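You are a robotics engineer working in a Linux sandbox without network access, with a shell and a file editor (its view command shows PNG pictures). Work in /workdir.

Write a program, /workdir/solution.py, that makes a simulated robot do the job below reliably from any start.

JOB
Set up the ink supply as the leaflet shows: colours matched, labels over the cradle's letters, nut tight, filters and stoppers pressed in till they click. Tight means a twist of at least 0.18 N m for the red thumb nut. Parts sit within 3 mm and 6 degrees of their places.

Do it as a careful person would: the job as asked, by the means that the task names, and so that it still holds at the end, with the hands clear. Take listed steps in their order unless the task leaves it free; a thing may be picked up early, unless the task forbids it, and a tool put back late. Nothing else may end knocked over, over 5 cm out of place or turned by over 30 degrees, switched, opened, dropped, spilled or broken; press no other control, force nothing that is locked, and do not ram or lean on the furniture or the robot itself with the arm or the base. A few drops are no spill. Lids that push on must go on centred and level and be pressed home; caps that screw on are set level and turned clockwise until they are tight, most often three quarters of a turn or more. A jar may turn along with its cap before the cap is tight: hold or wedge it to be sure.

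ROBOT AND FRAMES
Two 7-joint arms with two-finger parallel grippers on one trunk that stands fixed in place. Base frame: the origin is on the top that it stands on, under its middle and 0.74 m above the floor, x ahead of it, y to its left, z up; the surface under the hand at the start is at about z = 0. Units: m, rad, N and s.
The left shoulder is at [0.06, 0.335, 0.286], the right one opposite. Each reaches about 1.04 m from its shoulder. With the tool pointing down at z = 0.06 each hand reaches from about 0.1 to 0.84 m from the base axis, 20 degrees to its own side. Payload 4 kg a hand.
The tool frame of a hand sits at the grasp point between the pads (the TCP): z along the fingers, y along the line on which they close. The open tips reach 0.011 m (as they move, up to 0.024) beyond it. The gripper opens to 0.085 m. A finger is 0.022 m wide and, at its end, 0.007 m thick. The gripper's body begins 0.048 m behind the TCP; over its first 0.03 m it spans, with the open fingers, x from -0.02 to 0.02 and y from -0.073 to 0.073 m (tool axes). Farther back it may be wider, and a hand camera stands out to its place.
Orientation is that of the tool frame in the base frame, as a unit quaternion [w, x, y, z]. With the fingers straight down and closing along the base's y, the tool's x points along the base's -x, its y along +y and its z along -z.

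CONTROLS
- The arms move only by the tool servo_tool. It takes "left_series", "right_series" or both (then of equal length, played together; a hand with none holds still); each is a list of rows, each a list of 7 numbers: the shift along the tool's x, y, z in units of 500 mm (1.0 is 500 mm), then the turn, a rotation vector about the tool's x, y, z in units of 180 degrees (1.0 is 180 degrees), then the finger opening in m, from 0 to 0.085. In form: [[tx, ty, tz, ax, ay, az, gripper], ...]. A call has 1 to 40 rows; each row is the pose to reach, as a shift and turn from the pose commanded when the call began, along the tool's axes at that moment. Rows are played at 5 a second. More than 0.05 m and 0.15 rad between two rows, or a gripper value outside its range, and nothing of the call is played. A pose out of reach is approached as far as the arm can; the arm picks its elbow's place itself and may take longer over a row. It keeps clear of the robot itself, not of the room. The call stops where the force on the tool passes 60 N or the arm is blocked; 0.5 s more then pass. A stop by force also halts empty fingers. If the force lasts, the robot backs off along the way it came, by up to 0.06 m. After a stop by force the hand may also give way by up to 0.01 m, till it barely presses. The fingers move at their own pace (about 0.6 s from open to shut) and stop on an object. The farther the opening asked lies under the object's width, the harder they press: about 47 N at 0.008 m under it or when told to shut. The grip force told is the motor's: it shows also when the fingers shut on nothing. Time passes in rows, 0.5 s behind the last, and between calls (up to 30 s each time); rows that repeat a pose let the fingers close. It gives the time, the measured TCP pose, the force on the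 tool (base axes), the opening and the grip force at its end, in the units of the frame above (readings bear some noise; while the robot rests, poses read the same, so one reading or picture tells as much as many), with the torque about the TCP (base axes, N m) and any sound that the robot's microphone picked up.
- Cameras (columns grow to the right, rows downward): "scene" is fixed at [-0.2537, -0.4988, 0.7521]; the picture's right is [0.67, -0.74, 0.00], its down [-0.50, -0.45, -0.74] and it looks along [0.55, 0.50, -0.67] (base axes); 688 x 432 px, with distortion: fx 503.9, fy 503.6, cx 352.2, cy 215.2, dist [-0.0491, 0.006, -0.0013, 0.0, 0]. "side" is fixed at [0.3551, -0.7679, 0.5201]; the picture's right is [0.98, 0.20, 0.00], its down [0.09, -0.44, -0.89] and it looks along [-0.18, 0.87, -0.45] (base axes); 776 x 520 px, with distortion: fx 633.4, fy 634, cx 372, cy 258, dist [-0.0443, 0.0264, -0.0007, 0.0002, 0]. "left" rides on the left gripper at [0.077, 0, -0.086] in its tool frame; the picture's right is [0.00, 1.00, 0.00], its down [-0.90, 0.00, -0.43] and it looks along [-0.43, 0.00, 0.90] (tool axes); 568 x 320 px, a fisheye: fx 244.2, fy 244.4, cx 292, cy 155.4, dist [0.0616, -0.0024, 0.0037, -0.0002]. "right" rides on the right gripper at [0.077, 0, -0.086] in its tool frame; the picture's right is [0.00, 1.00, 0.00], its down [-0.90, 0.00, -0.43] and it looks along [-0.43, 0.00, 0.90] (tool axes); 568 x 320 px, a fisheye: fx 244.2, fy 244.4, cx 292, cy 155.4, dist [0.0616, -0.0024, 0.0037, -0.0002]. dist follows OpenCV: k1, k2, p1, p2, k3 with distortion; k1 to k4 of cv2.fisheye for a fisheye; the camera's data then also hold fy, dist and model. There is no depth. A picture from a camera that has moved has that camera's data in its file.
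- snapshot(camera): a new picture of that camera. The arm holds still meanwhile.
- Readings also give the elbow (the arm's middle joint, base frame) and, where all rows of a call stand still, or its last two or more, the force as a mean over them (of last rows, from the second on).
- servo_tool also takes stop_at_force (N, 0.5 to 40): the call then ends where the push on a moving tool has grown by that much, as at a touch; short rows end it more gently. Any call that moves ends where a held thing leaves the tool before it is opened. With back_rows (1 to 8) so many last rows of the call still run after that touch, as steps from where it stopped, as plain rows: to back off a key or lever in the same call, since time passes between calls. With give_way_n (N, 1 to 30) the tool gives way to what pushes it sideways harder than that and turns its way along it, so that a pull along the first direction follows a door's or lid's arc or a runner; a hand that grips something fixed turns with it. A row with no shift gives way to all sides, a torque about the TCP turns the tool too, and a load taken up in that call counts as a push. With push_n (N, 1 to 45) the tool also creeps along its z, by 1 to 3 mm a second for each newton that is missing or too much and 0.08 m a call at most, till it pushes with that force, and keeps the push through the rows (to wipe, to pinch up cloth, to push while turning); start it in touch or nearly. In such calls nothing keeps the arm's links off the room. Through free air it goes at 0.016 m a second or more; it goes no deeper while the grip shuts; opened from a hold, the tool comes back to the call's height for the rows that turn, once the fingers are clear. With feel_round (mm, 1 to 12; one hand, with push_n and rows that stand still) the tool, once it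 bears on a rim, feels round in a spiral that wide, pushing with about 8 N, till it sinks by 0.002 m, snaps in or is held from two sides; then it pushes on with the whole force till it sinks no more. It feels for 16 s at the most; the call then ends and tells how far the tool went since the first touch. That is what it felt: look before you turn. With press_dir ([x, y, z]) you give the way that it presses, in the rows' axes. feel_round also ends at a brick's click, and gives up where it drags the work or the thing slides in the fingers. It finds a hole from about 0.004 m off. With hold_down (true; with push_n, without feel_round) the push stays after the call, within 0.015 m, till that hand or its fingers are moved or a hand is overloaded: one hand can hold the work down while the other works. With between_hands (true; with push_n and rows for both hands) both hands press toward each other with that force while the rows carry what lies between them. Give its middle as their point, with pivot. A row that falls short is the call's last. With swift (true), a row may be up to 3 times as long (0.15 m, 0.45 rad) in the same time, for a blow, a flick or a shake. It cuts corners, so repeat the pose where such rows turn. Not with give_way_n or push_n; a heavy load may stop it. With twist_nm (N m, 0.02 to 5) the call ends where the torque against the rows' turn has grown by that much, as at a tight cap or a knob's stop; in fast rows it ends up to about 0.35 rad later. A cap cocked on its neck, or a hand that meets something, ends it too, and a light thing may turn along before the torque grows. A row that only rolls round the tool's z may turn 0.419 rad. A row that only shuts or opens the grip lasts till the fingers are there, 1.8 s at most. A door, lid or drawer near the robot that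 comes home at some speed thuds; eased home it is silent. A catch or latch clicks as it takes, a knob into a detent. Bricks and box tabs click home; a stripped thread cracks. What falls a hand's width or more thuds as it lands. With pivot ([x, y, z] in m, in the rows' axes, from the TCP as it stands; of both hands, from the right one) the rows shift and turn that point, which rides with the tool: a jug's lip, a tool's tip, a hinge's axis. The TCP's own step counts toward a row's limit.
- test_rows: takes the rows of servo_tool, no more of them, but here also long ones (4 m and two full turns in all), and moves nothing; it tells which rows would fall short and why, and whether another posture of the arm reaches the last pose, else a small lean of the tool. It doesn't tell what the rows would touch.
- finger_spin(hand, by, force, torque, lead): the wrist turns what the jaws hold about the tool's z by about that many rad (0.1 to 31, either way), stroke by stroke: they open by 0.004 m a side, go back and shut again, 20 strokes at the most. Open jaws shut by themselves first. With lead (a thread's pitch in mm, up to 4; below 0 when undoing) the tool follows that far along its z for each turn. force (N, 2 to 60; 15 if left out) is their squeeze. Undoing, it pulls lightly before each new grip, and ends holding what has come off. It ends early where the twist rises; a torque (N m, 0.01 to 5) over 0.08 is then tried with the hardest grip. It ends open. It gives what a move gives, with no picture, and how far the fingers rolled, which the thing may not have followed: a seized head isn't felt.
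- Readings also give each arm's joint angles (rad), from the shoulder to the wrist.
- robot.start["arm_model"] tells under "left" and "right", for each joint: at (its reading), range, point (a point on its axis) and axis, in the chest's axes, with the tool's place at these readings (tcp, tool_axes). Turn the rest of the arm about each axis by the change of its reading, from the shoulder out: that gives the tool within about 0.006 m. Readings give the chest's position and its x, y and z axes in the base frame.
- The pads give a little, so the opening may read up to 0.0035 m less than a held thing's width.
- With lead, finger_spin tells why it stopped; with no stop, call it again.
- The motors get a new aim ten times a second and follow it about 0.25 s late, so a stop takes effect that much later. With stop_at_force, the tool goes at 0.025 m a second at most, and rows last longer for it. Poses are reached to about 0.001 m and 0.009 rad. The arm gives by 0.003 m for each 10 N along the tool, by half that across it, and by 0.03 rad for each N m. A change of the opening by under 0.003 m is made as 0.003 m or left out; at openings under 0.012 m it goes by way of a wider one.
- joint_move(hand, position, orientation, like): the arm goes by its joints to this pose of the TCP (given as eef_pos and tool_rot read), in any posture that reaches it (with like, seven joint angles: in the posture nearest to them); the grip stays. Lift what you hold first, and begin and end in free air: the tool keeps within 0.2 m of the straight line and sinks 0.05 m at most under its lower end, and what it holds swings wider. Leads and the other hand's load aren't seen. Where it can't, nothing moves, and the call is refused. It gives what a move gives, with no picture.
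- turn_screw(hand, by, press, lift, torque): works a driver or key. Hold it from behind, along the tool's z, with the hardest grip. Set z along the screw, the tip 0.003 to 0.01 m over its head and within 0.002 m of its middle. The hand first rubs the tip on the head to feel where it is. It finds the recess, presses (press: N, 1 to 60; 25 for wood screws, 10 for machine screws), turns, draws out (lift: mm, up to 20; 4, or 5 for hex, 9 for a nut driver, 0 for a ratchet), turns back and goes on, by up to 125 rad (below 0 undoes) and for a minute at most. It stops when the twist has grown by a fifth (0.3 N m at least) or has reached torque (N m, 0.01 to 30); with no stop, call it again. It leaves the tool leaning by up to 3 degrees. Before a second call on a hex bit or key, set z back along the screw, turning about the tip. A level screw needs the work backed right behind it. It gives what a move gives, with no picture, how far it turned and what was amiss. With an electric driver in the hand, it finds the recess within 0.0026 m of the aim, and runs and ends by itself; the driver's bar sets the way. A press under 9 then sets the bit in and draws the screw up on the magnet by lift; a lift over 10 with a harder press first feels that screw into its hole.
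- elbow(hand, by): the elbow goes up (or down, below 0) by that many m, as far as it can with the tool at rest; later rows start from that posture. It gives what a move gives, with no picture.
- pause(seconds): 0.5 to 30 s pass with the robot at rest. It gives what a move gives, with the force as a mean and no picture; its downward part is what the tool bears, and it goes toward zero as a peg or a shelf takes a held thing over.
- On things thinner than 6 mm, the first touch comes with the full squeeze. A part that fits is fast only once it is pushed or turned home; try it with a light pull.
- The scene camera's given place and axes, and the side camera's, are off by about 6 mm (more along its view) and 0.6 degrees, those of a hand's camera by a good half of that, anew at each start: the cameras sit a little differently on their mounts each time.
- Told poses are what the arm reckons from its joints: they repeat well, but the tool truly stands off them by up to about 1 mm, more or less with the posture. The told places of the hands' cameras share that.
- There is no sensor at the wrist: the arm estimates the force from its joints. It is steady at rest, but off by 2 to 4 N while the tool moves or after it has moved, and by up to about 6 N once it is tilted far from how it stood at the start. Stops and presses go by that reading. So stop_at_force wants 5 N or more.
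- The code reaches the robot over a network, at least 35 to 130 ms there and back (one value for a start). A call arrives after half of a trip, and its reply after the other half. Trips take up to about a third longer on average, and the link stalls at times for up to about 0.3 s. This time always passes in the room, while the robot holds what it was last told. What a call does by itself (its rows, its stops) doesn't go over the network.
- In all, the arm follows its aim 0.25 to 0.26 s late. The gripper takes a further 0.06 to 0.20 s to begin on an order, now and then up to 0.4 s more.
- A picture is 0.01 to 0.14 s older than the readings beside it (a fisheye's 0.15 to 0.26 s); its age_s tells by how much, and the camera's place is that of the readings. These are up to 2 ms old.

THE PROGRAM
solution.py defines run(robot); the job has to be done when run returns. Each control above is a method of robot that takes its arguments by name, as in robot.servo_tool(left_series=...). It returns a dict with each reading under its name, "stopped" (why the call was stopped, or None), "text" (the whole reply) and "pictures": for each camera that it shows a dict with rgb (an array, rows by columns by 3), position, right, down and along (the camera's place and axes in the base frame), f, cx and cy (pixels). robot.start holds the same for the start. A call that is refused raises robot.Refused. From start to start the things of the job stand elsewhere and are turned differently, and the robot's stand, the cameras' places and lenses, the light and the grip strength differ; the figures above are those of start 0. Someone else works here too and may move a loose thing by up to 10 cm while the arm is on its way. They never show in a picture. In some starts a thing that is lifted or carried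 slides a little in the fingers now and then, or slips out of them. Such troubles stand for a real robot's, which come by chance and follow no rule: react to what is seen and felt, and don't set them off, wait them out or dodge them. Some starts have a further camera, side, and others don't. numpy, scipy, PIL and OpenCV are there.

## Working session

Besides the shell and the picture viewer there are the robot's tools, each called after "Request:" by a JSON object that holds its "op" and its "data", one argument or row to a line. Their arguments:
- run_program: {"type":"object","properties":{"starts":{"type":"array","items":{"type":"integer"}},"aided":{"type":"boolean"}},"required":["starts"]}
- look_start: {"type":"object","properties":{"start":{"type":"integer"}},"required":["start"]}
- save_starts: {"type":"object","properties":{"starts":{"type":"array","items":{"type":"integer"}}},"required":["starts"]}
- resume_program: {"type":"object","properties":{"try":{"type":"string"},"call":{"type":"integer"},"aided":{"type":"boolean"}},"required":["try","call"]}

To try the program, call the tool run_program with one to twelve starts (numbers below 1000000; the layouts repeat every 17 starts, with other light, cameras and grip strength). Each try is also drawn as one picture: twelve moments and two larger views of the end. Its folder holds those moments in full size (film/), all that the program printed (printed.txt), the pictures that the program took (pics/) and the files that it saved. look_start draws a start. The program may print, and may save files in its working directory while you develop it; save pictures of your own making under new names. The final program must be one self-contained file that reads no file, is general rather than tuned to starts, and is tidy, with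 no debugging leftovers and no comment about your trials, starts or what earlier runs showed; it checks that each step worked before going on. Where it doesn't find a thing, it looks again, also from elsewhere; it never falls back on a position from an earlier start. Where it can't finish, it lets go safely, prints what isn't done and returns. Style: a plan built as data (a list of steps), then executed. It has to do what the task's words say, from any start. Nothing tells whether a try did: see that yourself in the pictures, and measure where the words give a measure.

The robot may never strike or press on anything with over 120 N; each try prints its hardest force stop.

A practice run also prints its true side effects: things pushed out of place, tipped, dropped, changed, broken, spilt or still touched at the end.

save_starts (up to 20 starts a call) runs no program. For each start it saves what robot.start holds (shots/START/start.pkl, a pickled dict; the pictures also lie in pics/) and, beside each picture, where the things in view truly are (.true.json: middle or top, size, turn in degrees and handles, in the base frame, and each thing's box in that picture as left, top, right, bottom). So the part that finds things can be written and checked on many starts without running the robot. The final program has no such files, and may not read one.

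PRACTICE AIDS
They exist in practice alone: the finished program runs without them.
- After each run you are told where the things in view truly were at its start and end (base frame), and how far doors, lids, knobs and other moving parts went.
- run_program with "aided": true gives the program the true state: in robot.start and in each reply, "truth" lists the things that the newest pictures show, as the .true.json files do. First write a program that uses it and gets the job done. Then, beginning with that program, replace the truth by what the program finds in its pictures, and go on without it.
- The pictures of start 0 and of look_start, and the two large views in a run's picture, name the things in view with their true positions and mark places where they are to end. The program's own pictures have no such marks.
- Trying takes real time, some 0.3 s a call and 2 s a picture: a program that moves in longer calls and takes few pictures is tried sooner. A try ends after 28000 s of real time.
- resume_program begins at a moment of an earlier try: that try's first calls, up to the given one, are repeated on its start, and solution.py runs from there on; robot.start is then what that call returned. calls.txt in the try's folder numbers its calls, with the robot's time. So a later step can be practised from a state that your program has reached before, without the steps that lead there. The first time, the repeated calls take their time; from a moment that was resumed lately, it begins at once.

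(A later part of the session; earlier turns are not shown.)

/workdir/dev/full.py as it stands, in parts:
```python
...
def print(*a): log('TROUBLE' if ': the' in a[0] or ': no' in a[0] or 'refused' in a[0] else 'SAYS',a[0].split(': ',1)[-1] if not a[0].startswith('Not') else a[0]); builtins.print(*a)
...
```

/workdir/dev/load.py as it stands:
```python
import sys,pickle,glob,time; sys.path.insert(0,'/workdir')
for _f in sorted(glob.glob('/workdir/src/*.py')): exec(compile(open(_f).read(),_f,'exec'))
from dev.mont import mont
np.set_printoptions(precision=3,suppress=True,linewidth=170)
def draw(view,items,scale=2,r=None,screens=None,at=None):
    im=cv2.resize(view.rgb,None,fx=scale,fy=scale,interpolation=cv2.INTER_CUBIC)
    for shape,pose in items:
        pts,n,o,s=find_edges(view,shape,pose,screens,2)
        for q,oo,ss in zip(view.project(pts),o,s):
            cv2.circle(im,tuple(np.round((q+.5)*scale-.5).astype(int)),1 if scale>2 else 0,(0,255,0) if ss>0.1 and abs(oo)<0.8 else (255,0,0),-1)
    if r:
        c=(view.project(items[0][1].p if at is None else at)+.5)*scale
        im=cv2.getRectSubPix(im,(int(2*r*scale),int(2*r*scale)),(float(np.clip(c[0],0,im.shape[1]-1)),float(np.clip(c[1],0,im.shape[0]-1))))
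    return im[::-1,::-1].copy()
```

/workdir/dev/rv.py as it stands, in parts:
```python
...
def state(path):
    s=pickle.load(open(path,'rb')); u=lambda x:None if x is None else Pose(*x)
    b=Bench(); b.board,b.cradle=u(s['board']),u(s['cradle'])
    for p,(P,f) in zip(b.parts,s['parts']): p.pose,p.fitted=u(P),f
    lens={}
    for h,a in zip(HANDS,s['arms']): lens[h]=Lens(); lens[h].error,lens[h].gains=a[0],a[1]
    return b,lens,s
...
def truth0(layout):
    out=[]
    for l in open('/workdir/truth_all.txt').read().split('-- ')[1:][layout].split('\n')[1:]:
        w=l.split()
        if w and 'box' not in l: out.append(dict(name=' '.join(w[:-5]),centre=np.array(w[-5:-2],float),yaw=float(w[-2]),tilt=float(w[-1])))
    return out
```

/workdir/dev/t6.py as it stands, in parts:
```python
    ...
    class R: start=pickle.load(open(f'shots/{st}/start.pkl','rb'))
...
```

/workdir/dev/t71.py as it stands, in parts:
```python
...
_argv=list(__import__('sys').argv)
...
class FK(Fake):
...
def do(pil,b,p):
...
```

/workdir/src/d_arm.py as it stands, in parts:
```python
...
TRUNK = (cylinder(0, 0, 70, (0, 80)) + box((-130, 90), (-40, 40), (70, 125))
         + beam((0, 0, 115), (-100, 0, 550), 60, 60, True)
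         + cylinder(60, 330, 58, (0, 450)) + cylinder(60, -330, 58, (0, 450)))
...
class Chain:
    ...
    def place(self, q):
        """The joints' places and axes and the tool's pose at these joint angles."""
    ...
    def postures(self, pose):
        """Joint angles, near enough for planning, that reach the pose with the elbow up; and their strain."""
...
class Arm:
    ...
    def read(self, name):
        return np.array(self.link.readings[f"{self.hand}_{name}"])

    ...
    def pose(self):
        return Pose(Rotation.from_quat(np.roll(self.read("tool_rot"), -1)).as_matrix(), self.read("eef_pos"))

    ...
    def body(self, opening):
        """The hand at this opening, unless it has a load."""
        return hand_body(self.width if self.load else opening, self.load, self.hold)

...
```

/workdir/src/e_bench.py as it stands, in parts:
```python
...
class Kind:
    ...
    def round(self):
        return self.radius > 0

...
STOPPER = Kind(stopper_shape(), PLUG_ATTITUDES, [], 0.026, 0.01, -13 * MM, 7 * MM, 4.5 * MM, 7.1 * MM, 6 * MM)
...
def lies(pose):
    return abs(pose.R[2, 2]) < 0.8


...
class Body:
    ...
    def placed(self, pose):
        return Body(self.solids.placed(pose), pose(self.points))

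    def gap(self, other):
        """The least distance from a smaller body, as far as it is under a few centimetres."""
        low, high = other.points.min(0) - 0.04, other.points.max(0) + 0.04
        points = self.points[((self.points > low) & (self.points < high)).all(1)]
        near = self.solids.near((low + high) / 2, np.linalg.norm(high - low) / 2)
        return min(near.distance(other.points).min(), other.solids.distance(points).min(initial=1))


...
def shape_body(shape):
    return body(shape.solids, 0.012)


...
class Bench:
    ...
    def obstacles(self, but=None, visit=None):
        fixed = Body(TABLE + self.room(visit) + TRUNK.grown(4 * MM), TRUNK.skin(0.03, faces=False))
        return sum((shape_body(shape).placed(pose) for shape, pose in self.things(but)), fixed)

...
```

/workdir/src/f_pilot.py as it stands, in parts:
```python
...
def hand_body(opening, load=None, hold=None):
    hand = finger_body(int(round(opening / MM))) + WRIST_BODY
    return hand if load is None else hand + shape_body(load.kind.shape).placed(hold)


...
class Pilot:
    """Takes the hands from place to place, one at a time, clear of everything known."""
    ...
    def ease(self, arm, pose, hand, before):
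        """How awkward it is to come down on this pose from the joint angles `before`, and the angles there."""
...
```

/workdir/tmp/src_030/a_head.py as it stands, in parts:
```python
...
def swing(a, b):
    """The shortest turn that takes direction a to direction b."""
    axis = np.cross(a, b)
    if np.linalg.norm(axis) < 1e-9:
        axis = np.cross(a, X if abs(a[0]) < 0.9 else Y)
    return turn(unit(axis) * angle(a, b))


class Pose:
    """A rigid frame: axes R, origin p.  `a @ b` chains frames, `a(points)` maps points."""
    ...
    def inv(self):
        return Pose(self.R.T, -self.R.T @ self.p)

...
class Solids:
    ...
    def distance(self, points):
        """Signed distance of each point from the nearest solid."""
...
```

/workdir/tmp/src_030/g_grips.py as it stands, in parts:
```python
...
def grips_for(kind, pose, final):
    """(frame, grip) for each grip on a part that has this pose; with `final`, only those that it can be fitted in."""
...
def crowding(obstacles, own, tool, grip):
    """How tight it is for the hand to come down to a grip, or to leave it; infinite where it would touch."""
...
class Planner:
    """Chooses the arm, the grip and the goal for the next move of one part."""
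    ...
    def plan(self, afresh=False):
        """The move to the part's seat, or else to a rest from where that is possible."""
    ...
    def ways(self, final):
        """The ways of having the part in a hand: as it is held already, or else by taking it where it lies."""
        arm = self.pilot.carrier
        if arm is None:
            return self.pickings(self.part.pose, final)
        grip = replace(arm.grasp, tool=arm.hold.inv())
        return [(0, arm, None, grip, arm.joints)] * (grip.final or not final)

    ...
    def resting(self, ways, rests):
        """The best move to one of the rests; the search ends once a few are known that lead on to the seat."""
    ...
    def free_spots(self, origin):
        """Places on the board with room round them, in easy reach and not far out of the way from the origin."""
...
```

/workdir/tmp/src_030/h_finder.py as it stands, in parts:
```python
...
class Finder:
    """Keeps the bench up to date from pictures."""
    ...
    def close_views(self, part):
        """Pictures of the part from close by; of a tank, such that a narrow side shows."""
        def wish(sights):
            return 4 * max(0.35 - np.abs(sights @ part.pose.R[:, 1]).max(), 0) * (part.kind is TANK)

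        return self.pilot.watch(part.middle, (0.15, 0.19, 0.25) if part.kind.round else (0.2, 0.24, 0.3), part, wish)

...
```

```bash
cd /workdir && export OMP_NUM_THREADS=1; (for r in 81 80 79 78; do echo $r; timeout 280 python3 dev/t71.py state 030_start$r/s_survey.pkl; done ) > tmp/t71a.txt 2>&1 & (for r in 84 72 73 82; do echo $r; timeout 280 python3 dev/t71.py state 030_start$r/s_survey.pkl; done ) > tmp/t71b.txt 2>&1; wait; cat tmp/t71a.txt tmp/t71b.txt; for r in 81 84; do grep -E "located|plan " runs/030_start$r/log.txt | grep stopper | cut -c1-200; done
```

```text
81
['blaT:l0/0', 'cyaT:l0/0', 'yelT:l1/0', 'magT:l2/15', 'cla:r2/0', 'thu:l1/0', 'fil:l2/41', 'fil:l3/50', 'fil:r6/103>r2/41', 'fil:l6/90>r3/41', 'blaS:r4/41', 'cyaS:l14/104>l8/33', 'yelS:l13/90>r8/33', 'magS:l14/83>l8/33']
80
['blaT:r0/0', 'cyaT:l4/15', 'yelT:l2/0', 'magT:l4/15', 'cla:l0/0', 'thu:l0/0', 'fil:l11/152>r3/50', 'fil:r6/90>r3/33', 'fil:r11/90>r9/41', 'fil:r2/33', 'blaS:l3/41', 'cyaS:l6/90>l3/41', 'yelS:l6/90>l3/41', 'magS:l5/90>l2/41']
79
['blaT:r0/0', 'cyaT:l0/0', 'yelT:l1/0', 'magT:l2/15', 'cla:r1/0', 'thu:r0/0', 'fil:r5/50>r3/33', 'fil:r7/90>l3/41', 'fil:l2/50', 'fil:r6/90>l3/33', 'blaS:l5/50', 'cyaS:l7/90>l2/41', 'yelS:l7/90>l2/41', 'magS:r7/130>r3/41']
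78
['blaT:l0/0', 'cyaT:l0/0', 'yelT:l1/0', 'magT:l1/15', 'cla:r1/0', 'thu:r0/0', 'fil:r4/50', 'fil:r3/50', 'fil:r2/41', 'fil:r7/90>r3/41', 'blaS:r8/90>l3/41', 'cyaS:l6/50>l2/41', 'yelS:r3/17', 'magS:r8/90>l3/41']
84
['blaT:r1/0', 'cyaT:l3/30', 'yelT:r3/0', 'magT:r2/15', 'cla:r1/14', 'thu:r1/0', 'fil:r2/50', 'fil:r6/90>l3/41', 'fil:r2/50', 'fil:r5/50', 'blaS:r6/90>r3/41', 'cyaS:[plan no way of moving t][plan no way of moving t][plan no way of moving t][plan no way of moving t][plan no way of moving t][plan no way of moving t][plan no way of moving t][plan no way of moving t][plan no way of moving t]', 'yelS:r8/90>r4/41', 'magS:r8/90>r4/41']
72
['blaT:r0/0', 'cyaT:l1/15', 'yelT:r2/15', 'magT:r1/0', 'cla:l2/0', 'thu:l0/0', 'fil:l2/17', 'fil:l17/152>r6/90>l3/50', 'fil:r5/33', 'fil:r6/90>l3/50', 'blaS:l7/90>l3/41', 'cyaS:l5/90>l3/41', 'yelS:l3/41', 'magS:l4/50']
73
['blaT:r0/0', 'cyaT:r1/0', 'yelT:r1/0', 'magT:r1/15', 'cla:r2/14', 'thu:r0/0', 'fil:r6/90>l3/41', 'fil:l6/33', 'fil:l4/41', 'fil:l8/90>r5/33', 'blaS:[plan no way of moving t][plan no way of moving t][plan no way of moving t][plan no way of moving t][plan no way of moving t][plan no way of moving t][plan no way of moving t][plan no way of moving t][plan no way of moving t]', 'cyaS:l6/90>l3/41', 'yelS:l0/0', 'magS:l3/41']
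82
['blaT:r1/0', 'cyaT:l5/45', 'yelT:l1/0', 'magT:l1/0', 'cla:r1/0', 'thu:r0/0', 'fil:r11/128>r3/50', 'fil:r2/41', 'fil:l5/33', 'fil:r3/41', 'blaS:l7/83>l2/41', 'cyaS:r4/50', 'yelS:r8/118>r2/41', 'magS:r3/33']
[514 1296] located black stopper [ 229.38 -431.62    7.61] z[ 0.4   0.92 -0.  ] yaw 167.5 ERR [-0.  -0.8  0.6] tilt 91/90
[514 1296] plan 1s black stopper right cost 4.5 final 1 lean 41 w 14.2+12 goal [ 308.53 -180.62  123.  ] z[0. 0. 1.] yaw -72.4
[553 1376] located cyan stopper [ 145.66 -308.62    7.37] z[-0.03 -1.   -0.  ] yaw -1.4 ERR [-0.2  0.9  0.4] tilt 91/90
[553 1376] plan 11s cyan stopper left cost 12.1 final 0 lean 90 w 19.0+12 goal [374.88 -58.88  16.1 ] z[0.31 0.95 0.  ] yaw -108.0
[572 1427] located cyan stopper [374.98 -58.44  16.47] z[ 0.31  0.95 -0.  ] yaw 155.0 ERR [-0.1  0.2  0.5] tilt 91/90
[572 1427] plan 5s cyan stopper left cost 6.8 final 1 lean 33 w 14.2+12 goal [ 167.55 -150.25  123.  ] z[0. 0. 1.] yaw -162.5
[610 1503] located yellow stopper [ 192.23 -377.34   16.22] z[ 0.53 -0.85 -0.  ] yaw -176.2 ERR [0.4 0.6 0.2] tilt 91/90
[610 1503] plan 10s yellow stopper left cost 13.0 final 0 lean 90 w 19.0+12 goal [374.69  21.12  16.1 ] z[-0.81  0.59  0.  ] yaw -36.0
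[631 1554] located yellow stopper [375.46  21.33  16.85] z[-0.81  0.59 -0.  ] yaw 57.0 ERR [0.3 0.3 0.8] tilt 91/90
[631 1554] plan 5s yellow stopper right cost 7.8 final 1 lean 33 w 14.2+12 goal [ 272.05 -172.52  123.  ] z[0. 0. 1.] yaw -57.5
[675 1648] located magenta stopper [ 193.83 -335.05   16.58] z[ 0.54 -0.84 -0.  ] yaw 84.1 ERR [-0.1  0.9  0.6] tilt 91/90
[675 1648] plan 11s magenta stopper left cost 13.4 final 0 lean 86 w 20.7+12 goal [394.93 -78.83  16.1 ] z[0.31 0.95 0.  ] yaw -108.0
[694 1704] located magenta stopper [395.75 -78.42  16.76] z[ 0.35  0.94 -0.  ] yaw -10.8 ERR [-0.5  1.3  0.8] tilt 91/90
[694 1704] plan 6s magenta stopper left cost 7.8 final 1 lean 33 w 14.2+12 goal [ 204.97 -158.59  123.  ] z[0. 0. 1.] yaw -162.5
[468 1254] located black stopper [ 252.22 -732.29    7.8 ] z[ 0.96 -0.29 -0.  ] yaw 120.0 ERR [-1.1  0.7  0.8] tilt 91/90
[468 1254] plan 5s black stopper right cost 6.4 final 0 lean 90 w 14.2+12 goal [ 364.55 -249.78   16.1 ] z[0.31 0.95 0.  ] yaw -108.0
[488 1305] located black stopper [ 363.89 -247.11   16.41] z[ 0.29  0.96 -0.  ] yaw -173.7 ERR [-1.1  1.5  0.4] tilt 91/90
[488 1305] plan 1s black stopper right cost 2.3 final 1 lean 41 w 14.2+12 goal [ 368.07 -387.78  123.  ] z[0. 0. 1.] yaw -96.4
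[518 1369] located cyan stopper [ 216.21 -529.44    6.31] z[ 0.  0. -1.] yaw -180.0 ERR [-0.8  0.6 -0.2] tilt 180/180
[518 1369] plan 12s cyan stopper right cost 18.4 final 0 lean 140 w 14.2+12 goal [ 264.61 -270.04   15.  ] z[ 0.  0. -1.] yaw 180.0
[541 1434] located cyan stopper [ 264.75 -270.52   15.42] z[-0.  0. -1.] yaw -179.8 ERR [-0.3 -0.5 -0.1] tilt 180/180
[541 1434] plan 18s cyan stopper left cost 10.4 final 0 lean 140 w 14.2+12 goal [ 264.29 -150.04   22.1 ] z[ 1. -0.  0.] yaw 180.0
[560 1492] located cyan stopper [ 264.31 -150.48   16.42] z[ 1. -0. -0.] yaw -84.2 ERR [-0.2 -0.5  0.4] tilt 91/90
[560 1492] plan 1s cyan stopper right cost 3.3 final 1 lean 41 w 14.2+12 goal [ 225.18 -408.98  123.  ] z[0. 0. 1.] yaw -51.3
[596 1574] located yellow stopper [ 211.38 -557.86    7.82] z[-0.3  -0.96 -0.  ] yaw 155.9 ERR [-0.6  0.5  0.8] tilt 91/90
[596 1574] plan 7s yellow stopper right cost 8.2 final 0 lean 90 w 19.0+12 goal [ 324.55 -249.88   16.1 ] z[ 1. -0.  0.] yaw 180.0
[617 1631] located yellow stopper [ 325.28 -247.56   16.87] z[ 1.   -0.03 -0.  ] yaw -150.2 ERR [-0.2 -1.5  0.9] tilt 91/90
[617 1631] plan 1s yellow stopper right cost 3.5 final 1 lean 41 w 14.2+12 goal [ 330.53 -392.79  123.  ] z[0. 0. 1.] yaw -66.2
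[651 1710] located magenta stopper [ 196.34 -616.49    7.44] z[-0.53  0.85 -0.  ] yaw -144.6 ERR [-0.8  0.5  0.4] tilt 91/90
[651 1710] plan 6s magenta stopper right cost 8.4 final 0 lean 90 w 19.0+12 goal [ 264.61 -270.04   16.1 ] z[ 1. -0.  0.] yaw 180.0
[674 1773] located magenta stopper [ 264.36 -269.07   16.71] z[ 1.   -0.01 -0.  ] yaw 83.4 ERR [-0.1 -1.   0.7] tilt 91/90
[674 1773] plan 1s magenta stopper right cost 3.5 final 1 lean 41 w 14.2+12 goal [ 262.66 -403.42  123.  ] z[0. 0. 1.] yaw -81.3
```

```bash
cd /workdir && sed -i "s#glob.glob('/workdir/src/\*.py')#glob.glob('/workdir/'+__import__('os').environ.get('SRC','src')+'/*.py')#" dev/load.py && cat > dev/t73.py <<'EOF'
import sys; A=list(sys.argv); sys.argv=['x','0']
exec(open('/workdir/dev/t71.py').read().split("if _argv[1]")[0])
exec(open('/workdir/dev/rv.py').read().split('\n',1)[1])
b,lens,s=state('runs/'+A[1]); R=FK(0,globals()); pil=Pilot(R,b); pil.crew=[pil.arms[k] for k in s['crew']]
p=b.parts[int(A[2])]; print(p.name,p.pose.p,p.pose.R[:,2],len(pil.crew))
if len(A)>3: p.pose=Pose(swing(p.pose.R[:,2],np.array(eval(A[4]),float))@p.pose.R,np.array(eval(A[3]))/1000)
print(do(pil,b,p))
EOF
export OMP_NUM_THREADS=1; grep -E "located|plan " runs/030_start73/log.txt | grep "black stopper" | cut -c1-200
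(for S in src tmp/src_030; do SRC=$S python3 dev/t73.py 030_start84/s_p10.pkl 11;  SRC=$S python3 dev/t73.py 030_start84/s_p10.pkl 11 216.2,-529.4,6.3 0,0,-1; done) > tmp/a.txt 2>&1 & for S in src tmp/src_030; do SRC=$S python3 dev/t73.py 030_start73/s_p9.pkl 10; done; wait; cat tmp/a.txt
```

```text
[507 1331] located black stopper [ 139.55 -287.62    7.08] z[ 0.2  -0.98 -0.  ] yaw -168.6 ERR [-0.2 -0.2  0.1] tilt 91/90
[507 1331] plan 6s black stopper left cost 7.2 final 0 lean 90 w 19.0+12 goal [325.37 -30.48  16.1 ] z[-0.81 -0.59  0.  ] yaw 36.0
[527 1379] located black stopper [325.54 -29.23  16.38] z[-0.8 -0.6 -0. ] yaw -66.1 ERR [ 0.4 -0.1  0.4] tilt 91/90
[527 1379] plan 1s black stopper left cost 2.2 final 1 lean 41 w 14.2+12 goal [316.5   80.85 123.  ] z[0. 0. 1.] yaw -91.3
black stopper [ 0.138 -0.287  0.006] [-0.086  0.964  0.252] 2
blaS:[plan no way of moving t][plan no way of moving t][plan no way of moving t][plan no way of moving t][plan no way of moving t][plan no way of moving t][plan no way of moving t][plan no way of moving t][plan no way of moving t]
black stopper [ 0.138 -0.287  0.006] [-0.086  0.964  0.252] 2
blaS:r7/33[go no clear way for t]r7/33[go no clear way for t]r9/33[go no clear way for t]r9/33[go no clear way for t]r11/33[go no clear way for t]r11/33[go no clear way for t]r13/33[go no clear way for t]r13/33[go no clear way for t]r15/33[go no clear way for t]
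cyan stopper [ 0.216 -0.53   0.006] [ 0.  0. -1.] 2
cyaS:[plan no way of moving t][plan no way of moving t][plan no way of moving t][plan no way of moving t][plan no way of moving t][plan no way of moving t][plan no way of moving t][plan no way of moving t][plan no way of moving t]
cyan stopper [ 0.216 -0.53   0.006] [ 0.  0. -1.] 2
cyaS:r18/140>l11/140>r3/41
cyan stopper [ 0.216 -0.53   0.006] [ 0.  0. -1.] 2
cyaS:[plan no way of moving t][plan no way of moving t][plan no way of moving t][plan no way of moving t][plan no way of moving t][plan no way of moving t][plan no way of moving t][plan no way of moving t][plan no way of moving t]
cyan stopper [ 0.216 -0.53   0.006] [ 0.  0. -1.] 2
cyaS:r18/140>l10/152>r4/41
```

```bash
cd /workdir && cat > dev/t74.py <<'EOF'
import sys; A=list(sys.argv); sys.argv=['x','0']
exec(open('/workdir/dev/t71.py').read().split("if _argv[1]")[0])
exec(open('/workdir/dev/rv.py').read().split('\n',1)[1])
b,lens,s=state('runs/'+A[1]); R=FK(0,globals()); pil=Pilot(R,b); pil.crew=[pil.arms[k] for k in s['crew']]
p=b.parts[int(A[2])]
if len(A)>3: p.pose=Pose(swing(p.pose.R[:,2],np.array(eval(A[4]),float))@p.pose.R,np.array(eval(A[3]))/1000)
P=Planner(pil,b,p); W=P.ways(False); print(len(W),'ways')
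for c,arm,start,grip,q in W[:8]:
    J=arm.chain.place(q)[0]; t=start@grip.tool
    print('%.1f'%c,arm.hand,t.R[:,2],t.R[:,0],q,TRUNK.distance(np.linspace(J[3],J[5],5)),J[5], TRUNK.distance(t(hand_body(grip.width).points)).min())
EOF
export OMP_NUM_THREADS=1; for S in src tmp/src_030; do SRC=$S python3 dev/t74.py 030_start84/s_p10.pkl 11 216.2,-529.4,6.3 0,0,-1;  SRC=$S python3 dev/t74.py 030_start73/s_p9.pkl 10 139.55,-287.62,7.08 0.2,-0.98,0; done
```

```text
4 ways
7.1 right [ 0.557  0.321 -0.766] [-0.663 -0.383 -0.643] [-1.653  0.785  0.     2.332 -0.941  0.712 -0.031] [0.274 0.247 0.243 0.245 0.247] [ 0.036 -0.634  0.269] 0.11847852100923656
7.1 right [ 0.557  0.321 -0.766] [-0.663 -0.383 -0.643] [-1.653  0.785  0.     2.332 -0.941  0.712 -0.031] [0.274 0.247 0.243 0.245 0.247] [ 0.036 -0.634  0.269] 0.11847852100923659
7.2 right [ 0.557  0.321 -0.766] [0.663 0.383 0.643] [-2.044  0.865 -0.536  2.332 -0.429  0.451  2.545] [0.283 0.254 0.245 0.242 0.243] [ 0.036 -0.63   0.274] 0.11847852100923653
7.2 right [ 0.557  0.321 -0.766] [0.663 0.383 0.643] [-2.044  0.865 -0.536  2.332 -0.429  0.451  2.545] [0.283 0.254 0.245 0.242 0.243] [ 0.036 -0.63   0.274] 0.11847852100923656
27 ways
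5.3 left [-0.481 -0.426 -0.766] [-0.573 -0.508  0.643] [ 1.114  0.981  0.     1.541 -1.112  0.763  2.197] [0.275 0.279 0.272 0.252 0.238] [ 0.294 -0.148  0.264] 0.01144829221792188
5.5 left [-0.351 -0.311 -0.883] [ 0.661  0.585 -0.469] [ 1.216  0.939  0.     1.468 -0.754  0.694 -1.36 ] [0.243 0.248 0.232 0.202 0.181] [ 0.25  -0.186  0.301] 0.013683132069775332
5.7 left [-0.351 -0.311 -0.883] [ 0.661  0.585 -0.469] [ 1.214  0.936  0.     1.469 -0.752  0.696 -1.361] [0.243 0.248 0.233 0.203 0.181] [ 0.251 -0.186  0.303] 0.014527372853338098
5.7 left [-0.481 -0.426 -0.766] [-0.573 -0.508  0.643] [ 1.112  0.978  0.     1.543 -1.109  0.765  2.195] [0.275 0.279 0.273 0.253 0.239] [ 0.295 -0.147  0.265] 0.012604136842028844
5.8 left [-0.46  -0.094 -0.883] [ 0.865  0.177 -0.469] [ 1.205  1.075  0.     1.115 -0.545  1.104 -1.119] [0.246 0.243 0.208 0.185 0.177] [ 0.283 -0.255  0.303] 0.009712496585826118
6.1 left [-0.481 -0.426 -0.766] [ 0.573  0.508 -0.643] [ 1.112  0.978  0.     1.543 -1.109  0.765 -0.946] [0.275 0.279 0.273 0.253 0.239] [ 0.295 -0.147  0.265] 0.016593484529396983
6.3 left [-0.481 -0.426 -0.766] [-0.573 -0.508  0.643] [ 1.114  0.981  0.     1.541 -1.112  0.763  2.197] [0.275 0.279 0.272 0.252 0.238] [ 0.294 -0.148  0.264] 0.01144829221792188
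6.5 left [-0.351 -0.311 -0.883] [ 0.661  0.585 -0.469] [ 1.216  0.939  0.     1.468 -0.754  0.694 -1.36 ] [0.243 0.248 0.232 0.202 0.181] [ 0.25  -0.186  0.301] 0.013683132069775332
4 ways
7.1 right [ 0.557  0.321 -0.766] [-0.663 -0.383 -0.643] [-1.653  0.785  0.     2.332 -0.941  0.712 -0.031] [0.274 0.247 0.243 0.245 0.247] [ 0.036 -0.634  0.269] 0.11847852100923656
7.1 right [ 0.557  0.321 -0.766] [-0.663 -0.383 -0.643] [-1.653  0.785  0.     2.332 -0.941  0.712 -0.031] [0.274 0.247 0.243 0.245 0.247] [ 0.036 -0.634  0.269] 0.11847852100923659
7.2 right [ 0.557  0.321 -0.766] [0.663 0.383 0.643] [-2.044  0.865 -0.536  2.332 -0.429  0.451  2.545] [0.283 0.254 0.245 0.242 0.243] [ 0.036 -0.63   0.274] 0.11847852100923653
7.2 right [ 0.557  0.321 -0.766] [0.663 0.383 0.643] [-2.044  0.865 -0.536  2.332 -0.429  0.451  2.545] [0.283 0.254 0.245 0.242 0.243] [ 0.036 -0.63   0.274] 0.11847852100923656
28 ways
5.3 left [-0.481 -0.426 -0.766] [-0.573 -0.508  0.643] [ 1.114  0.981  0.     1.541 -1.112  0.763  2.197] [0.275 0.279 0.272 0.252 0.238] [ 0.294 -0.148  0.264] 0.01144829221792188
5.5 left [-0.351 -0.311 -0.883] [ 0.661  0.585 -0.469] [ 1.216  0.939  0.     1.468 -0.754  0.694 -1.36 ] [0.243 0.248 0.232 0.202 0.181] [ 0.25  -0.186  0.301] 0.013683132069775332
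5.7 left [-0.351 -0.311 -0.883] [ 0.661  0.585 -0.469] [ 1.214  0.936  0.     1.469 -0.752  0.696 -1.361] [0.243 0.248 0.233 0.203 0.181] [ 0.251 -0.186  0.303] 0.014527372853338098
5.7 left [-0.481 -0.426 -0.766] [-0.573 -0.508  0.643] [ 1.112  0.978  0.     1.543 -1.109  0.765  2.195] [0.275 0.279 0.273 0.253 0.239] [ 0.295 -0.147  0.265] 0.012604136842028844
5.8 left [-0.46  -0.094 -0.883] [ 0.865  0.177 -0.469] [ 1.205  1.075  0.     1.115 -0.545  1.104 -1.119] [0.246 0.243 0.208 0.185 0.177] [ 0.283 -0.255  0.303] 0.009712496585826118
6.1 left [-0.481 -0.426 -0.766] [ 0.573  0.508 -0.643] [ 1.112  0.978  0.     1.543 -1.109  0.765 -0.946] [0.275 0.279 0.273 0.253 0.239] [ 0.295 -0.147  0.265] 0.016593484529396983
6.3 left [-0.481 -0.426 -0.766] [-0.573 -0.508  0.643] [ 1.114  0.981  0.     1.541 -1.112  0.763  2.197] [0.275 0.279 0.272 0.252 0.238] [ 0.294 -0.148  0.264] 0.01144829221792188
6.5 left [-0.351 -0.311 -0.883] [ 0.661  0.585 -0.469] [ 1.216  0.939  0.     1.468 -0.754  0.694 -1.36 ] [0.243 0.248 0.232 0.202 0.181] [ 0.25  -0.186  0.301] 0.013683132069775332
```

```bash
cd /workdir && cat >> dev/t74.py <<'EOF'
if A[2]=='11':
  c,arm,start,grip,q=W[0]
  print(P.free_spots(p.pose.p))
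  for rests in P.rests():
    for cost,goal in rests:
        t=goal@grip.tool
        if t.R[2,2]<(-0.3 if lies(goal) else 0.1) and goal.p[2]<0.0175:
            Q,s=arm.chain.postures(t); hand=hand_body(grip.width,p,grip.tool.inv())
            print('%.1f'%cost,goal.p,goal.R[:,2],t.R[:,2],len(Q),'crowd %.1f'%crowding(P.obstacles,P.body.placed(goal),t,grip),'ease %.1f'%pil.ease(arm,t,hand,q)[0])
EOF
export OMP_NUM_THREADS=1; for S in src tmp/src_030; do SRC=$S python3 dev/t74.py 030_start84/s_p10.pkl 11 216.2,-529.4,6.3 0,0,-1 | tail -n +6; done; python3 dev/t73.py 030_start73/s_p9.pkl 10 139.55,-287.62,7.08 0.2,-0.98,0
```

```text
[array([ 0.265, -0.27 ,  0.009]), array([ 0.345, -0.25 ,  0.009]), array([ 0.284, -0.19 ,  0.009]), array([ 0.364, -0.17 ,  0.009])]
12.0 [ 0.265 -0.27   0.015] [ 0. -0. -1.] [ 0.643 -0.    -0.766] 0 crowd inf ease inf
12.0 [ 0.265 -0.27   0.015] [ 0. -0. -1.] [ 0.     0.643 -0.766] 0 crowd inf ease inf
12.0 [ 0.265 -0.27   0.015] [ 0.  0. -1.] [-0.643  0.    -0.766] 57 crowd 0.0 ease 0.3
12.0 [ 0.265 -0.27   0.015] [-0.  0. -1.] [-0.    -0.643 -0.766] 54 crowd 0.0 ease 0.9
12.0 [ 0.345 -0.25   0.015] [ 0. -0. -1.] [ 0.643 -0.    -0.766] 0 crowd inf ease inf
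12.0 [ 0.345 -0.25   0.015] [ 0. -0. -1.] [ 0.     0.643 -0.766] 43 crowd inf ease 1.1
12.0 [ 0.345 -0.25   0.015] [ 0.  0. -1.] [-0.643  0.    -0.766] 52 crowd 0.0 ease 0.3
12.0 [ 0.345 -0.25   0.015] [-0.  0. -1.] [-0.    -0.643 -0.766] 44 crowd 0.0 ease 0.4
12.0 [ 0.284 -0.19   0.015] [ 0. -0. -1.] [ 0.643 -0.    -0.766] 0 crowd 0.0 ease inf
12.0 [ 0.284 -0.19   0.015] [ 0. -0. -1.] [ 0.     0.643 -0.766] 0 crowd inf ease inf
12.0 [ 0.284 -0.19   0.015] [ 0.  0. -1.] [-0.643  0.    -0.766] 45 crowd 0.0 ease 0.3
12.0 [ 0.284 -0.19   0.015] [-0.  0. -1.] [-0.    -0.643 -0.766] 50 crowd 0.0 ease 0.4
12.0 [ 0.364 -0.17   0.015] [ 0. -0. -1.] [ 0.643 -0.    -0.766] 0 crowd 0.0 ease inf
12.0 [ 0.364 -0.17   0.015] [ 0. -0. -1.] [ 0.     0.643 -0.766] 45 crowd inf ease 1.2
12.0 [ 0.364 -0.17   0.015] [ 0.  0. -1.] [-0.643  0.    -0.766] 39 crowd 0.0 ease 0.3
12.0 [ 0.364 -0.17   0.015] [-0.  0. -1.] [-0.    -0.643 -0.766] 44 crowd 0.0 ease 0.4
[array([ 0.265, -0.27 ,  0.009]), array([ 0.345, -0.25 ,  0.009]), array([ 0.284, -0.19 ,  0.009]), array([ 0.364, -0.17 ,  0.009])]
12.0 [ 0.265 -0.27   0.015] [ 0. -0. -1.] [ 0.643 -0.    -0.766] 0 crowd inf ease inf
12.0 [ 0.265 -0.27   0.015] [ 0. -0. -1.] [ 0.     0.643 -0.766] 0 crowd inf ease inf
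12.0 [ 0.265 -0.27   0.015] [ 0.  0. -1.] [-0.643  0.    -0.766] 57 crowd 0.0 ease 0.3
12.0 [ 0.265 -0.27   0.015] [-0.  0. -1.] [-0.    -0.643 -0.766] 54 crowd 0.0 ease 0.9
12.0 [ 0.345 -0.25   0.015] [ 0. -0. -1.] [ 0.643 -0.    -0.766] 0 crowd inf ease inf
12.0 [ 0.345 -0.25   0.015] [ 0. -0. -1.] [ 0.     0.643 -0.766] 43 crowd inf ease 1.1
12.0 [ 0.345 -0.25   0.015] [ 0.  0. -1.] [-0.643  0.    -0.766] 52 crowd 0.0 ease 0.3
12.0 [ 0.345 -0.25   0.015] [-0.  0. -1.] [-0.    -0.643 -0.766] 44 crowd 0.0 ease 0.4
12.0 [ 0.284 -0.19   0.015] [ 0. -0. -1.] [ 0.643 -0.    -0.766] 0 crowd 0.0 ease inf
12.0 [ 0.284 -0.19   0.015] [ 0. -0. -1.] [ 0.     0.643 -0.766] 0 crowd inf ease inf
12.0 [ 0.284 -0.19   0.015] [ 0.  0. -1.] [-0.643  0.    -0.766] 45 crowd 0.0 ease 0.3
12.0 [ 0.284 -0.19   0.015] [-0.  0. -1.] [-0.    -0.643 -0.766] 50 crowd 0.0 ease 0.4
12.0 [ 0.364 -0.17   0.015] [ 0. -0. -1.] [ 0.643 -0.    -0.766] 0 crowd 0.0 ease inf
12.0 [ 0.364 -0.17   0.015] [ 0. -0. -1.] [ 0.     0.643 -0.766] 45 crowd inf ease 1.2
12.0 [ 0.364 -0.17   0.015] [ 0.  0. -1.] [-0.643  0.    -0.766] 39 crowd 0.0 ease 0.3
12.0 [ 0.364 -0.17   0.015] [-0.  0. -1.] [-0.    -0.643 -0.766] 44 crowd 0.0 ease 0.4
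black stopper [ 0.138 -0.287  0.006] [-0.086  0.964  0.252] 2
blaS:l8/90>l2/41
```

```bash
cd /workdir && cat > dev/t75.py <<'EOF'
import sys; A=list(sys.argv); sys.argv=['x','0']
exec(open('/workdir/dev/t71.py').read().split("if _argv[1]")[0])
exec(open('/workdir/dev/rv.py').read().split('\n',1)[1])
b,lens,s=state('runs/'+A[1]); R=FK(0,globals()); pil=Pilot(R,b); pil.crew=[pil.arms[k] for k in s['crew']]
p=b.parts[int(A[2])]
if len(A)>3: p.pose=Pose(swing(p.pose.R[:,2],np.array(eval(A[4]),float))@p.pose.R,np.array(eval(A[3]))/1000)
Finder(pil,b).close_views(p); print(pil.active.hand,pil.active.joints)
P=Planner(pil,b,p); W=P.ways(False); print(len(W),'ways')
for c,arm,start,grip,q in W[:8]: print(c,(start@grip.tool).R[:,2],q)
for rests in P.rests(): T=P.resting(W,rests); print(T.cost)
T=P.plan(); print(T.cost)
EOF
export OMP_NUM_THREADS=1; for S in src tmp/src_030; do SRC=$S python3 dev/t75.py 030_start84/s_p10.pkl 11 216.2,-529.4,6.3 0,0,-1 ; done
```

```text
right [-1.617  0.585 -0.63   2.249  0.723  0.515  2.509]
4 ways
6.3033236959202235 [ 0.557  0.321 -0.766] [-1.653  0.785  0.     2.332 -0.941  0.712 -0.031]
6.3033236959202235 [ 0.557  0.321 -0.766] [-1.653  0.785  0.     2.332 -0.941  0.712 -0.031]
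6.392492012106686 [ 0.557  0.321 -0.766] [-2.044  0.865 -0.536  2.332 -0.429  0.451  2.545]
6.392492012106688 [ 0.557  0.321 -0.766] [-2.044  0.865 -0.536  2.332 -0.429  0.451  2.545]
18.438074552442423
18.439358425428196
18.450709612927696
18.449969244968422
18.438074552442423
right [-1.617  0.585 -0.63   2.249  0.723  0.515  2.509]
4 ways
6.3033236959202235 [ 0.557  0.321 -0.766] [-1.653  0.785  0.     2.332 -0.941  0.712 -0.031]
6.3033236959202235 [ 0.557  0.321 -0.766] [-1.653  0.785  0.     2.332 -0.941  0.712 -0.031]
6.392492012106686 [ 0.557  0.321 -0.766] [-2.044  0.865 -0.536  2.332 -0.429  0.451  2.545]
6.392492012106688 [ 0.557  0.321 -0.766] [-2.044  0.865 -0.536  2.332 -0.429  0.451  2.545]
18.438074552442423
18.439358425428196
18.450709612927696
18.449969244968422
18.438074552442423
```

```bash
cd /workdir && cat > dev/t76.py <<'EOF'
import sys; A=list(sys.argv); sys.argv=['x','0']
exec(open('/workdir/dev/t71.py').read().split("if _argv[1]")[0])
exec(open('/workdir/dev/rv.py').read().split('\n',1)[1])
b,lens,s=state('runs/030_start84/s_p10.pkl'); R=FK(0,globals()); pil=Pilot(R,b); pil.crew=[pil.arms[k] for k in s['crew']]
p=b.parts[11]; print(b.board.p,b.board.yaw,p.pose.p*1000,[t for t in truth0(16) if 'cyan st' in t['name']])
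base=p.pose
obst,own=b.obstacles(p,base.p),shape_body(p.kind.shape).placed(base)
C=Counter(); best={}
for start,grip in grips_for(STOPPER,base,False):
    t=start@grip.tool; arms=[a.hand for a in pil.crew if len(a.chain.postures(t)[0])]
    if not arms: continue
    key=(tuple(t.R[:,2].round(2)),arms[0])
    g1=obst.gap(hand_body(grip.width).placed(t)); g2=obst.gap(hand_body(grip.opening).placed(t)); g3=own.gap(hand_body(grip.opening).placed(t))
    m=min(g1,g2,g3)
    if m>best.get(key,(-1,))[0]: best[key]=(m,g1,g2,g3,crowding(obst,own,t,grip),pil.ease(pil.arms[arms[0]=='right'],t,hand_body(grip.width),pil.arms[1].joints)[0],grip.cost)
for k,v in sorted(best.items(),key=lambda kv:-kv[1][0])[:25]: print(np.array(k[0]),k[1],np.array(v[:4])*1000,np.array(v[4:]))
EOF
export OMP_NUM_THREADS=1; python3 dev/t76.py
```

```text
[ 0.365 -0.35   0.   ] 0.0026348871133644947 [ 215.776 -529.849    6.217] [{'name': 'cyan stopper', 'centre': array([ 0.217, -0.53 ,  0.01 ]), 'yaw': -117.0, 'tilt': 180.0}]
[ 0.56  0.32 -0.77] right [0.948 1.    0.948 3.412] [  inf 1.458 5.155]
[ 0.41  0.23 -0.88] right [0.94  0.999 0.94  5.912] [  inf 2.241 4.574]
[ 0.22  0.13 -0.97] right [0.388 0.388 0.493 5.912] [  inf 2.974 5.254]
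[-0.  0. -1.] right [-0.634 -0.634 -0.207  5.913] [  inf 3.091 5.585]
[-0.79  0.   -0.62] right [-0.806  1.417 -0.806  3.399] [  inf 1.068 5.783]
[-0.22  0.13 -0.97] right [-0.931 -0.011 -0.931  5.912] [  inf 0.92  5.255]
[ 0.68  0.39 -0.62] right [-0.986 -0.436 -0.986  5.9  ] [  inf 1.046 4.783]
[ 0.13  0.22 -0.97] right [-1.143 -1.143 -0.93   5.913] [  inf 1.754 5.254]
[-0.64  0.   -0.77] right [-1.187  1.233 -1.187  3.399] [  inf 0.348 5.155]
[-0.41 -0.23 -0.88] right [-1.228  0.173 -1.228  3.412] [  inf 1.797 5.034]
[-0.22 -0.13 -0.97] right [-1.256 -0.029 -1.256  3.412] [  inf 2.172 6.254]
[ 0.    0.26 -0.97] right [-1.343 -1.343 -0.93   5.9  ] [  inf 1.137 5.254]
[-0.13  0.22 -0.97] right [-1.343 -1.343 -0.931  5.912] [  inf 0.891 5.255]
[-0.47  0.   -0.88] right [-1.526 -0.799 -1.526  3.399] [  inf 0.441 5.119]
[-0.56 -0.32 -0.77] right [-1.624 -0.633 -1.624  5.908] [  inf 1.28  2.805]
[ 0.23  0.41 -0.88] right [-1.641 -1.057 -1.641  5.913] [  inf 0.846 4.574]
[-0.41  0.23 -0.88] right [-1.642 -0.159 -1.642  5.912] [  inf 0.357 4.574]
[-0.56  0.32 -0.77] right [-1.693  0.117 -1.693  3.412] [  inf 0.362 4.615]
[-0.26  0.   -0.97] right [-1.786  0.5   -1.786  3.399] [  inf 1.197 5.8  ]
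[-0.68 -0.39 -0.62] right [-1.874 -0.338 -1.874  3.404] [  inf 1.066 5.783]
[ 0.    0.47 -0.88] right [-2.019 -2.019 -1.642  5.9  ] [  inf 0.431 4.574]
[-0.23  0.41 -0.88] right [-2.019 -2.019 -1.642  5.912] [  inf 0.382 4.574]
[-0.68  0.39 -0.62] right [-2.028 -1.062 -2.028  3.412] [  inf 1.141 5.243]
[ 0.32  0.56 -0.77] right [-2.335 -1.047 -2.335  5.913] [  inf 0.428 4.155]
[ 0.    0.64 -0.77] right [-2.662 -2.662 -2.335  5.9  ] [  inf 0.399 4.155]
```

```bash
cd /workdir && sed -i 's/^base=p.pose/base=p.pose; b.parts[12].pose=None/' dev/t76.py && OMP_NUM_THREADS=1 python3 dev/t76.py | head -12
```

```text
[ 0.365 -0.35   0.   ] 0.0026348871133644947 [ 215.776 -529.849    6.217] [{'name': 'cyan stopper', 'centre': array([ 0.217, -0.53 ,  0.01 ]), 'yaw': -117.0, 'tilt': 180.0}]
[-0.26  0.   -0.97] right [5.899 5.918 6.029 5.899] [0.    1.298 4.715]
[-0.47  0.   -0.88] right [4.726 4.726 4.731 5.899] [0.    1.035 4.034]
[-0.64  0.   -0.77] right [3.196 3.196 3.196 3.399] [0.201 0.348 5.155]
[-0.  0. -1.] right [1.439 1.449 1.439 3.399] [0.64  3.134 6.045]
[-0.79  0.   -0.62] right [1.417 1.417 1.434 5.899] [0.646 1.068 4.783]
[ 0.68  0.39 -0.62] right [1.301 2.41  1.301 5.9  ] [0.675 1.046 4.783]
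[ 0.56  0.32 -0.77] right [1.2   1.729 1.2   5.912] [0.7   1.458 4.155]
[ 0.41  0.23 -0.88] right [0.999 0.999 1.104 3.412] [  inf 2.152 4.874]
[ 0.22  0.13 -0.97] right [0.388 0.388 0.487 5.912] [  inf 2.947 4.799]
[-0.22 -0.13 -0.97] right [-0.72  -0.159 -0.72   3.412] [  inf 3.007 4.904]
[-0.22  0.13 -0.97] right [-0.931 -0.011 -0.931  5.912] [  inf 0.92  5.255]
```

```bash
cd /workdir && awk 'length>120{print FILENAME":"FNR": "length": "$0}' src/*.py
```

```text
src/a_head.py:247: 124:         points, tangents = [self.points + np.where(outline, np.sign(share) * radius * across, self.bulges)], [self.tangents]
src/c_vision.py:190: 122:     """Move the shape until its edges lie on the edges in the pictures, which may make it seem a little large or small."""
src/c_vision.py:214: 121:             fit = max([fit] + [other for other in others if other.support > 1.15 * fit.support], key=lambda f: f.support)
src/c_vision.py:226: 126:     for rings, reach, scale in [(3, 2, 12), (2, 2, 12), (2, 2, 5), (1, 2, 3), (0, 5, 2), (0, 3, 1), (0, 2, 0.7), (0, 2, 0.7)]:
src/c_vision.py:232: 129:                 seen = refine_round(6 * MM, rings, shape, pose, [view], freedom(8, (0.5, 0.5, 3)), screens, (8, 6, 4, 3, 2)).pose
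src/c_vision.py:305: 121:     fit = max((refine(BOARD, upright((xs[i] + dx, ys[j] + dy, 0)), views, freedom((20, 20, 0.1), (0.02, 0.02, 1)), TRUNK,
src/d_arm.py:166: 121:         rows = [[*(share * shift / 0.5).tolist(), *(share * turning / np.pi).tolist(), self.opening] for share in shares]
src/d_arm.py:183: 121:         reply = self.link.call("finger_spin", hand=self.hand, by=by, torque=torque, lead=float(np.sign(by)) * PITCH / MM)
src/f_pilot.py:139: 121:             found = [(high, q if high.gap(origin)[0] < 0.004 else arm.chain.follow(q, origin, high)) for high in heights]
src/f_pilot.py:164: 123:             stops += [(np.abs(q[k] - first).max() + np.abs(q[k] - last).max(), pose, q[k]) for k in np.argsort(strain)[:1]]
src/g_grips.py:45: 121:     return [Grip(Pose(np.c_[np.cross(y, pointing), y, pointing], tips - pointing * tip_reach(width)), width, cost, *more)
src/g_grips.py:223: 124:                 ways += [(cost + strain + 0.8 * (arm is not self.pilot.active), arm, start, grip, q)] * int(strain < np.inf)
src/g_grips.py:255: 123:                 best, patience = Transfer(cost + more, arm, start, grip, goal), min(patience, 40 if more < DETOUR else 400)
src/g_grips.py:277: 122:         grid = bench.board([(x, y, BOARD_TOP) for x in np.arange(-0.1, 0.11, 0.02) for y in np.arange(-0.26, 0.27, 0.02)])
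src/g_grips.py:278: 122:         room = (bench.screens(self.part) + bench.room() + BOARD.solids[1:].placed(bench.board)).distance(grid + 0.008 * Z)
src/h_finder.py:80: 124:         screens = sum((part.kind.shape.solids.placed(shift @ part.pose) for part in self.bench.parts if part.fitted), TRUNK)
src/h_finder.py:132: 123:         for parts in ([part for part in self.bench.parts if part.kind in kinds] for kinds in ((TANK,), (BAR, NUT), PLUGS)):
src/h_finder.py:148: 124:             doubts = sum(other is part.kind and np.linalg.norm(place - fit.pose.p) < 0.015 for other, place in self.mirages)
src/h_finder.py:158: 124:         astray = np.hypot(np.maximum(np.abs(xs - board[0]) - 0.14, 0)[:, None], np.maximum(np.abs(ys - board[1]) - 0.31, 0))
src/h_finder.py:193: 125:         fit = refine(shape, guess, views, stiffness, screens, (8, 6, 4, 3, 2, 2) if part.kind is TANK else (4, 3, 2.5, 2, 2))
src/h_finder.py:200: 122:         return self.scored(part, evidence, guess, freedom((2, 2, 0.3), (0.5, 0.5, 3))) if evidence else Fit(guess, 0.0, 0)
src/h_finder.py:283: 123:                 here, turned = (refine(part.kind.shape, part.pose @ twin, [view], freedom((2, 2, 0.5), (1, 1, 4)), screens,
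```

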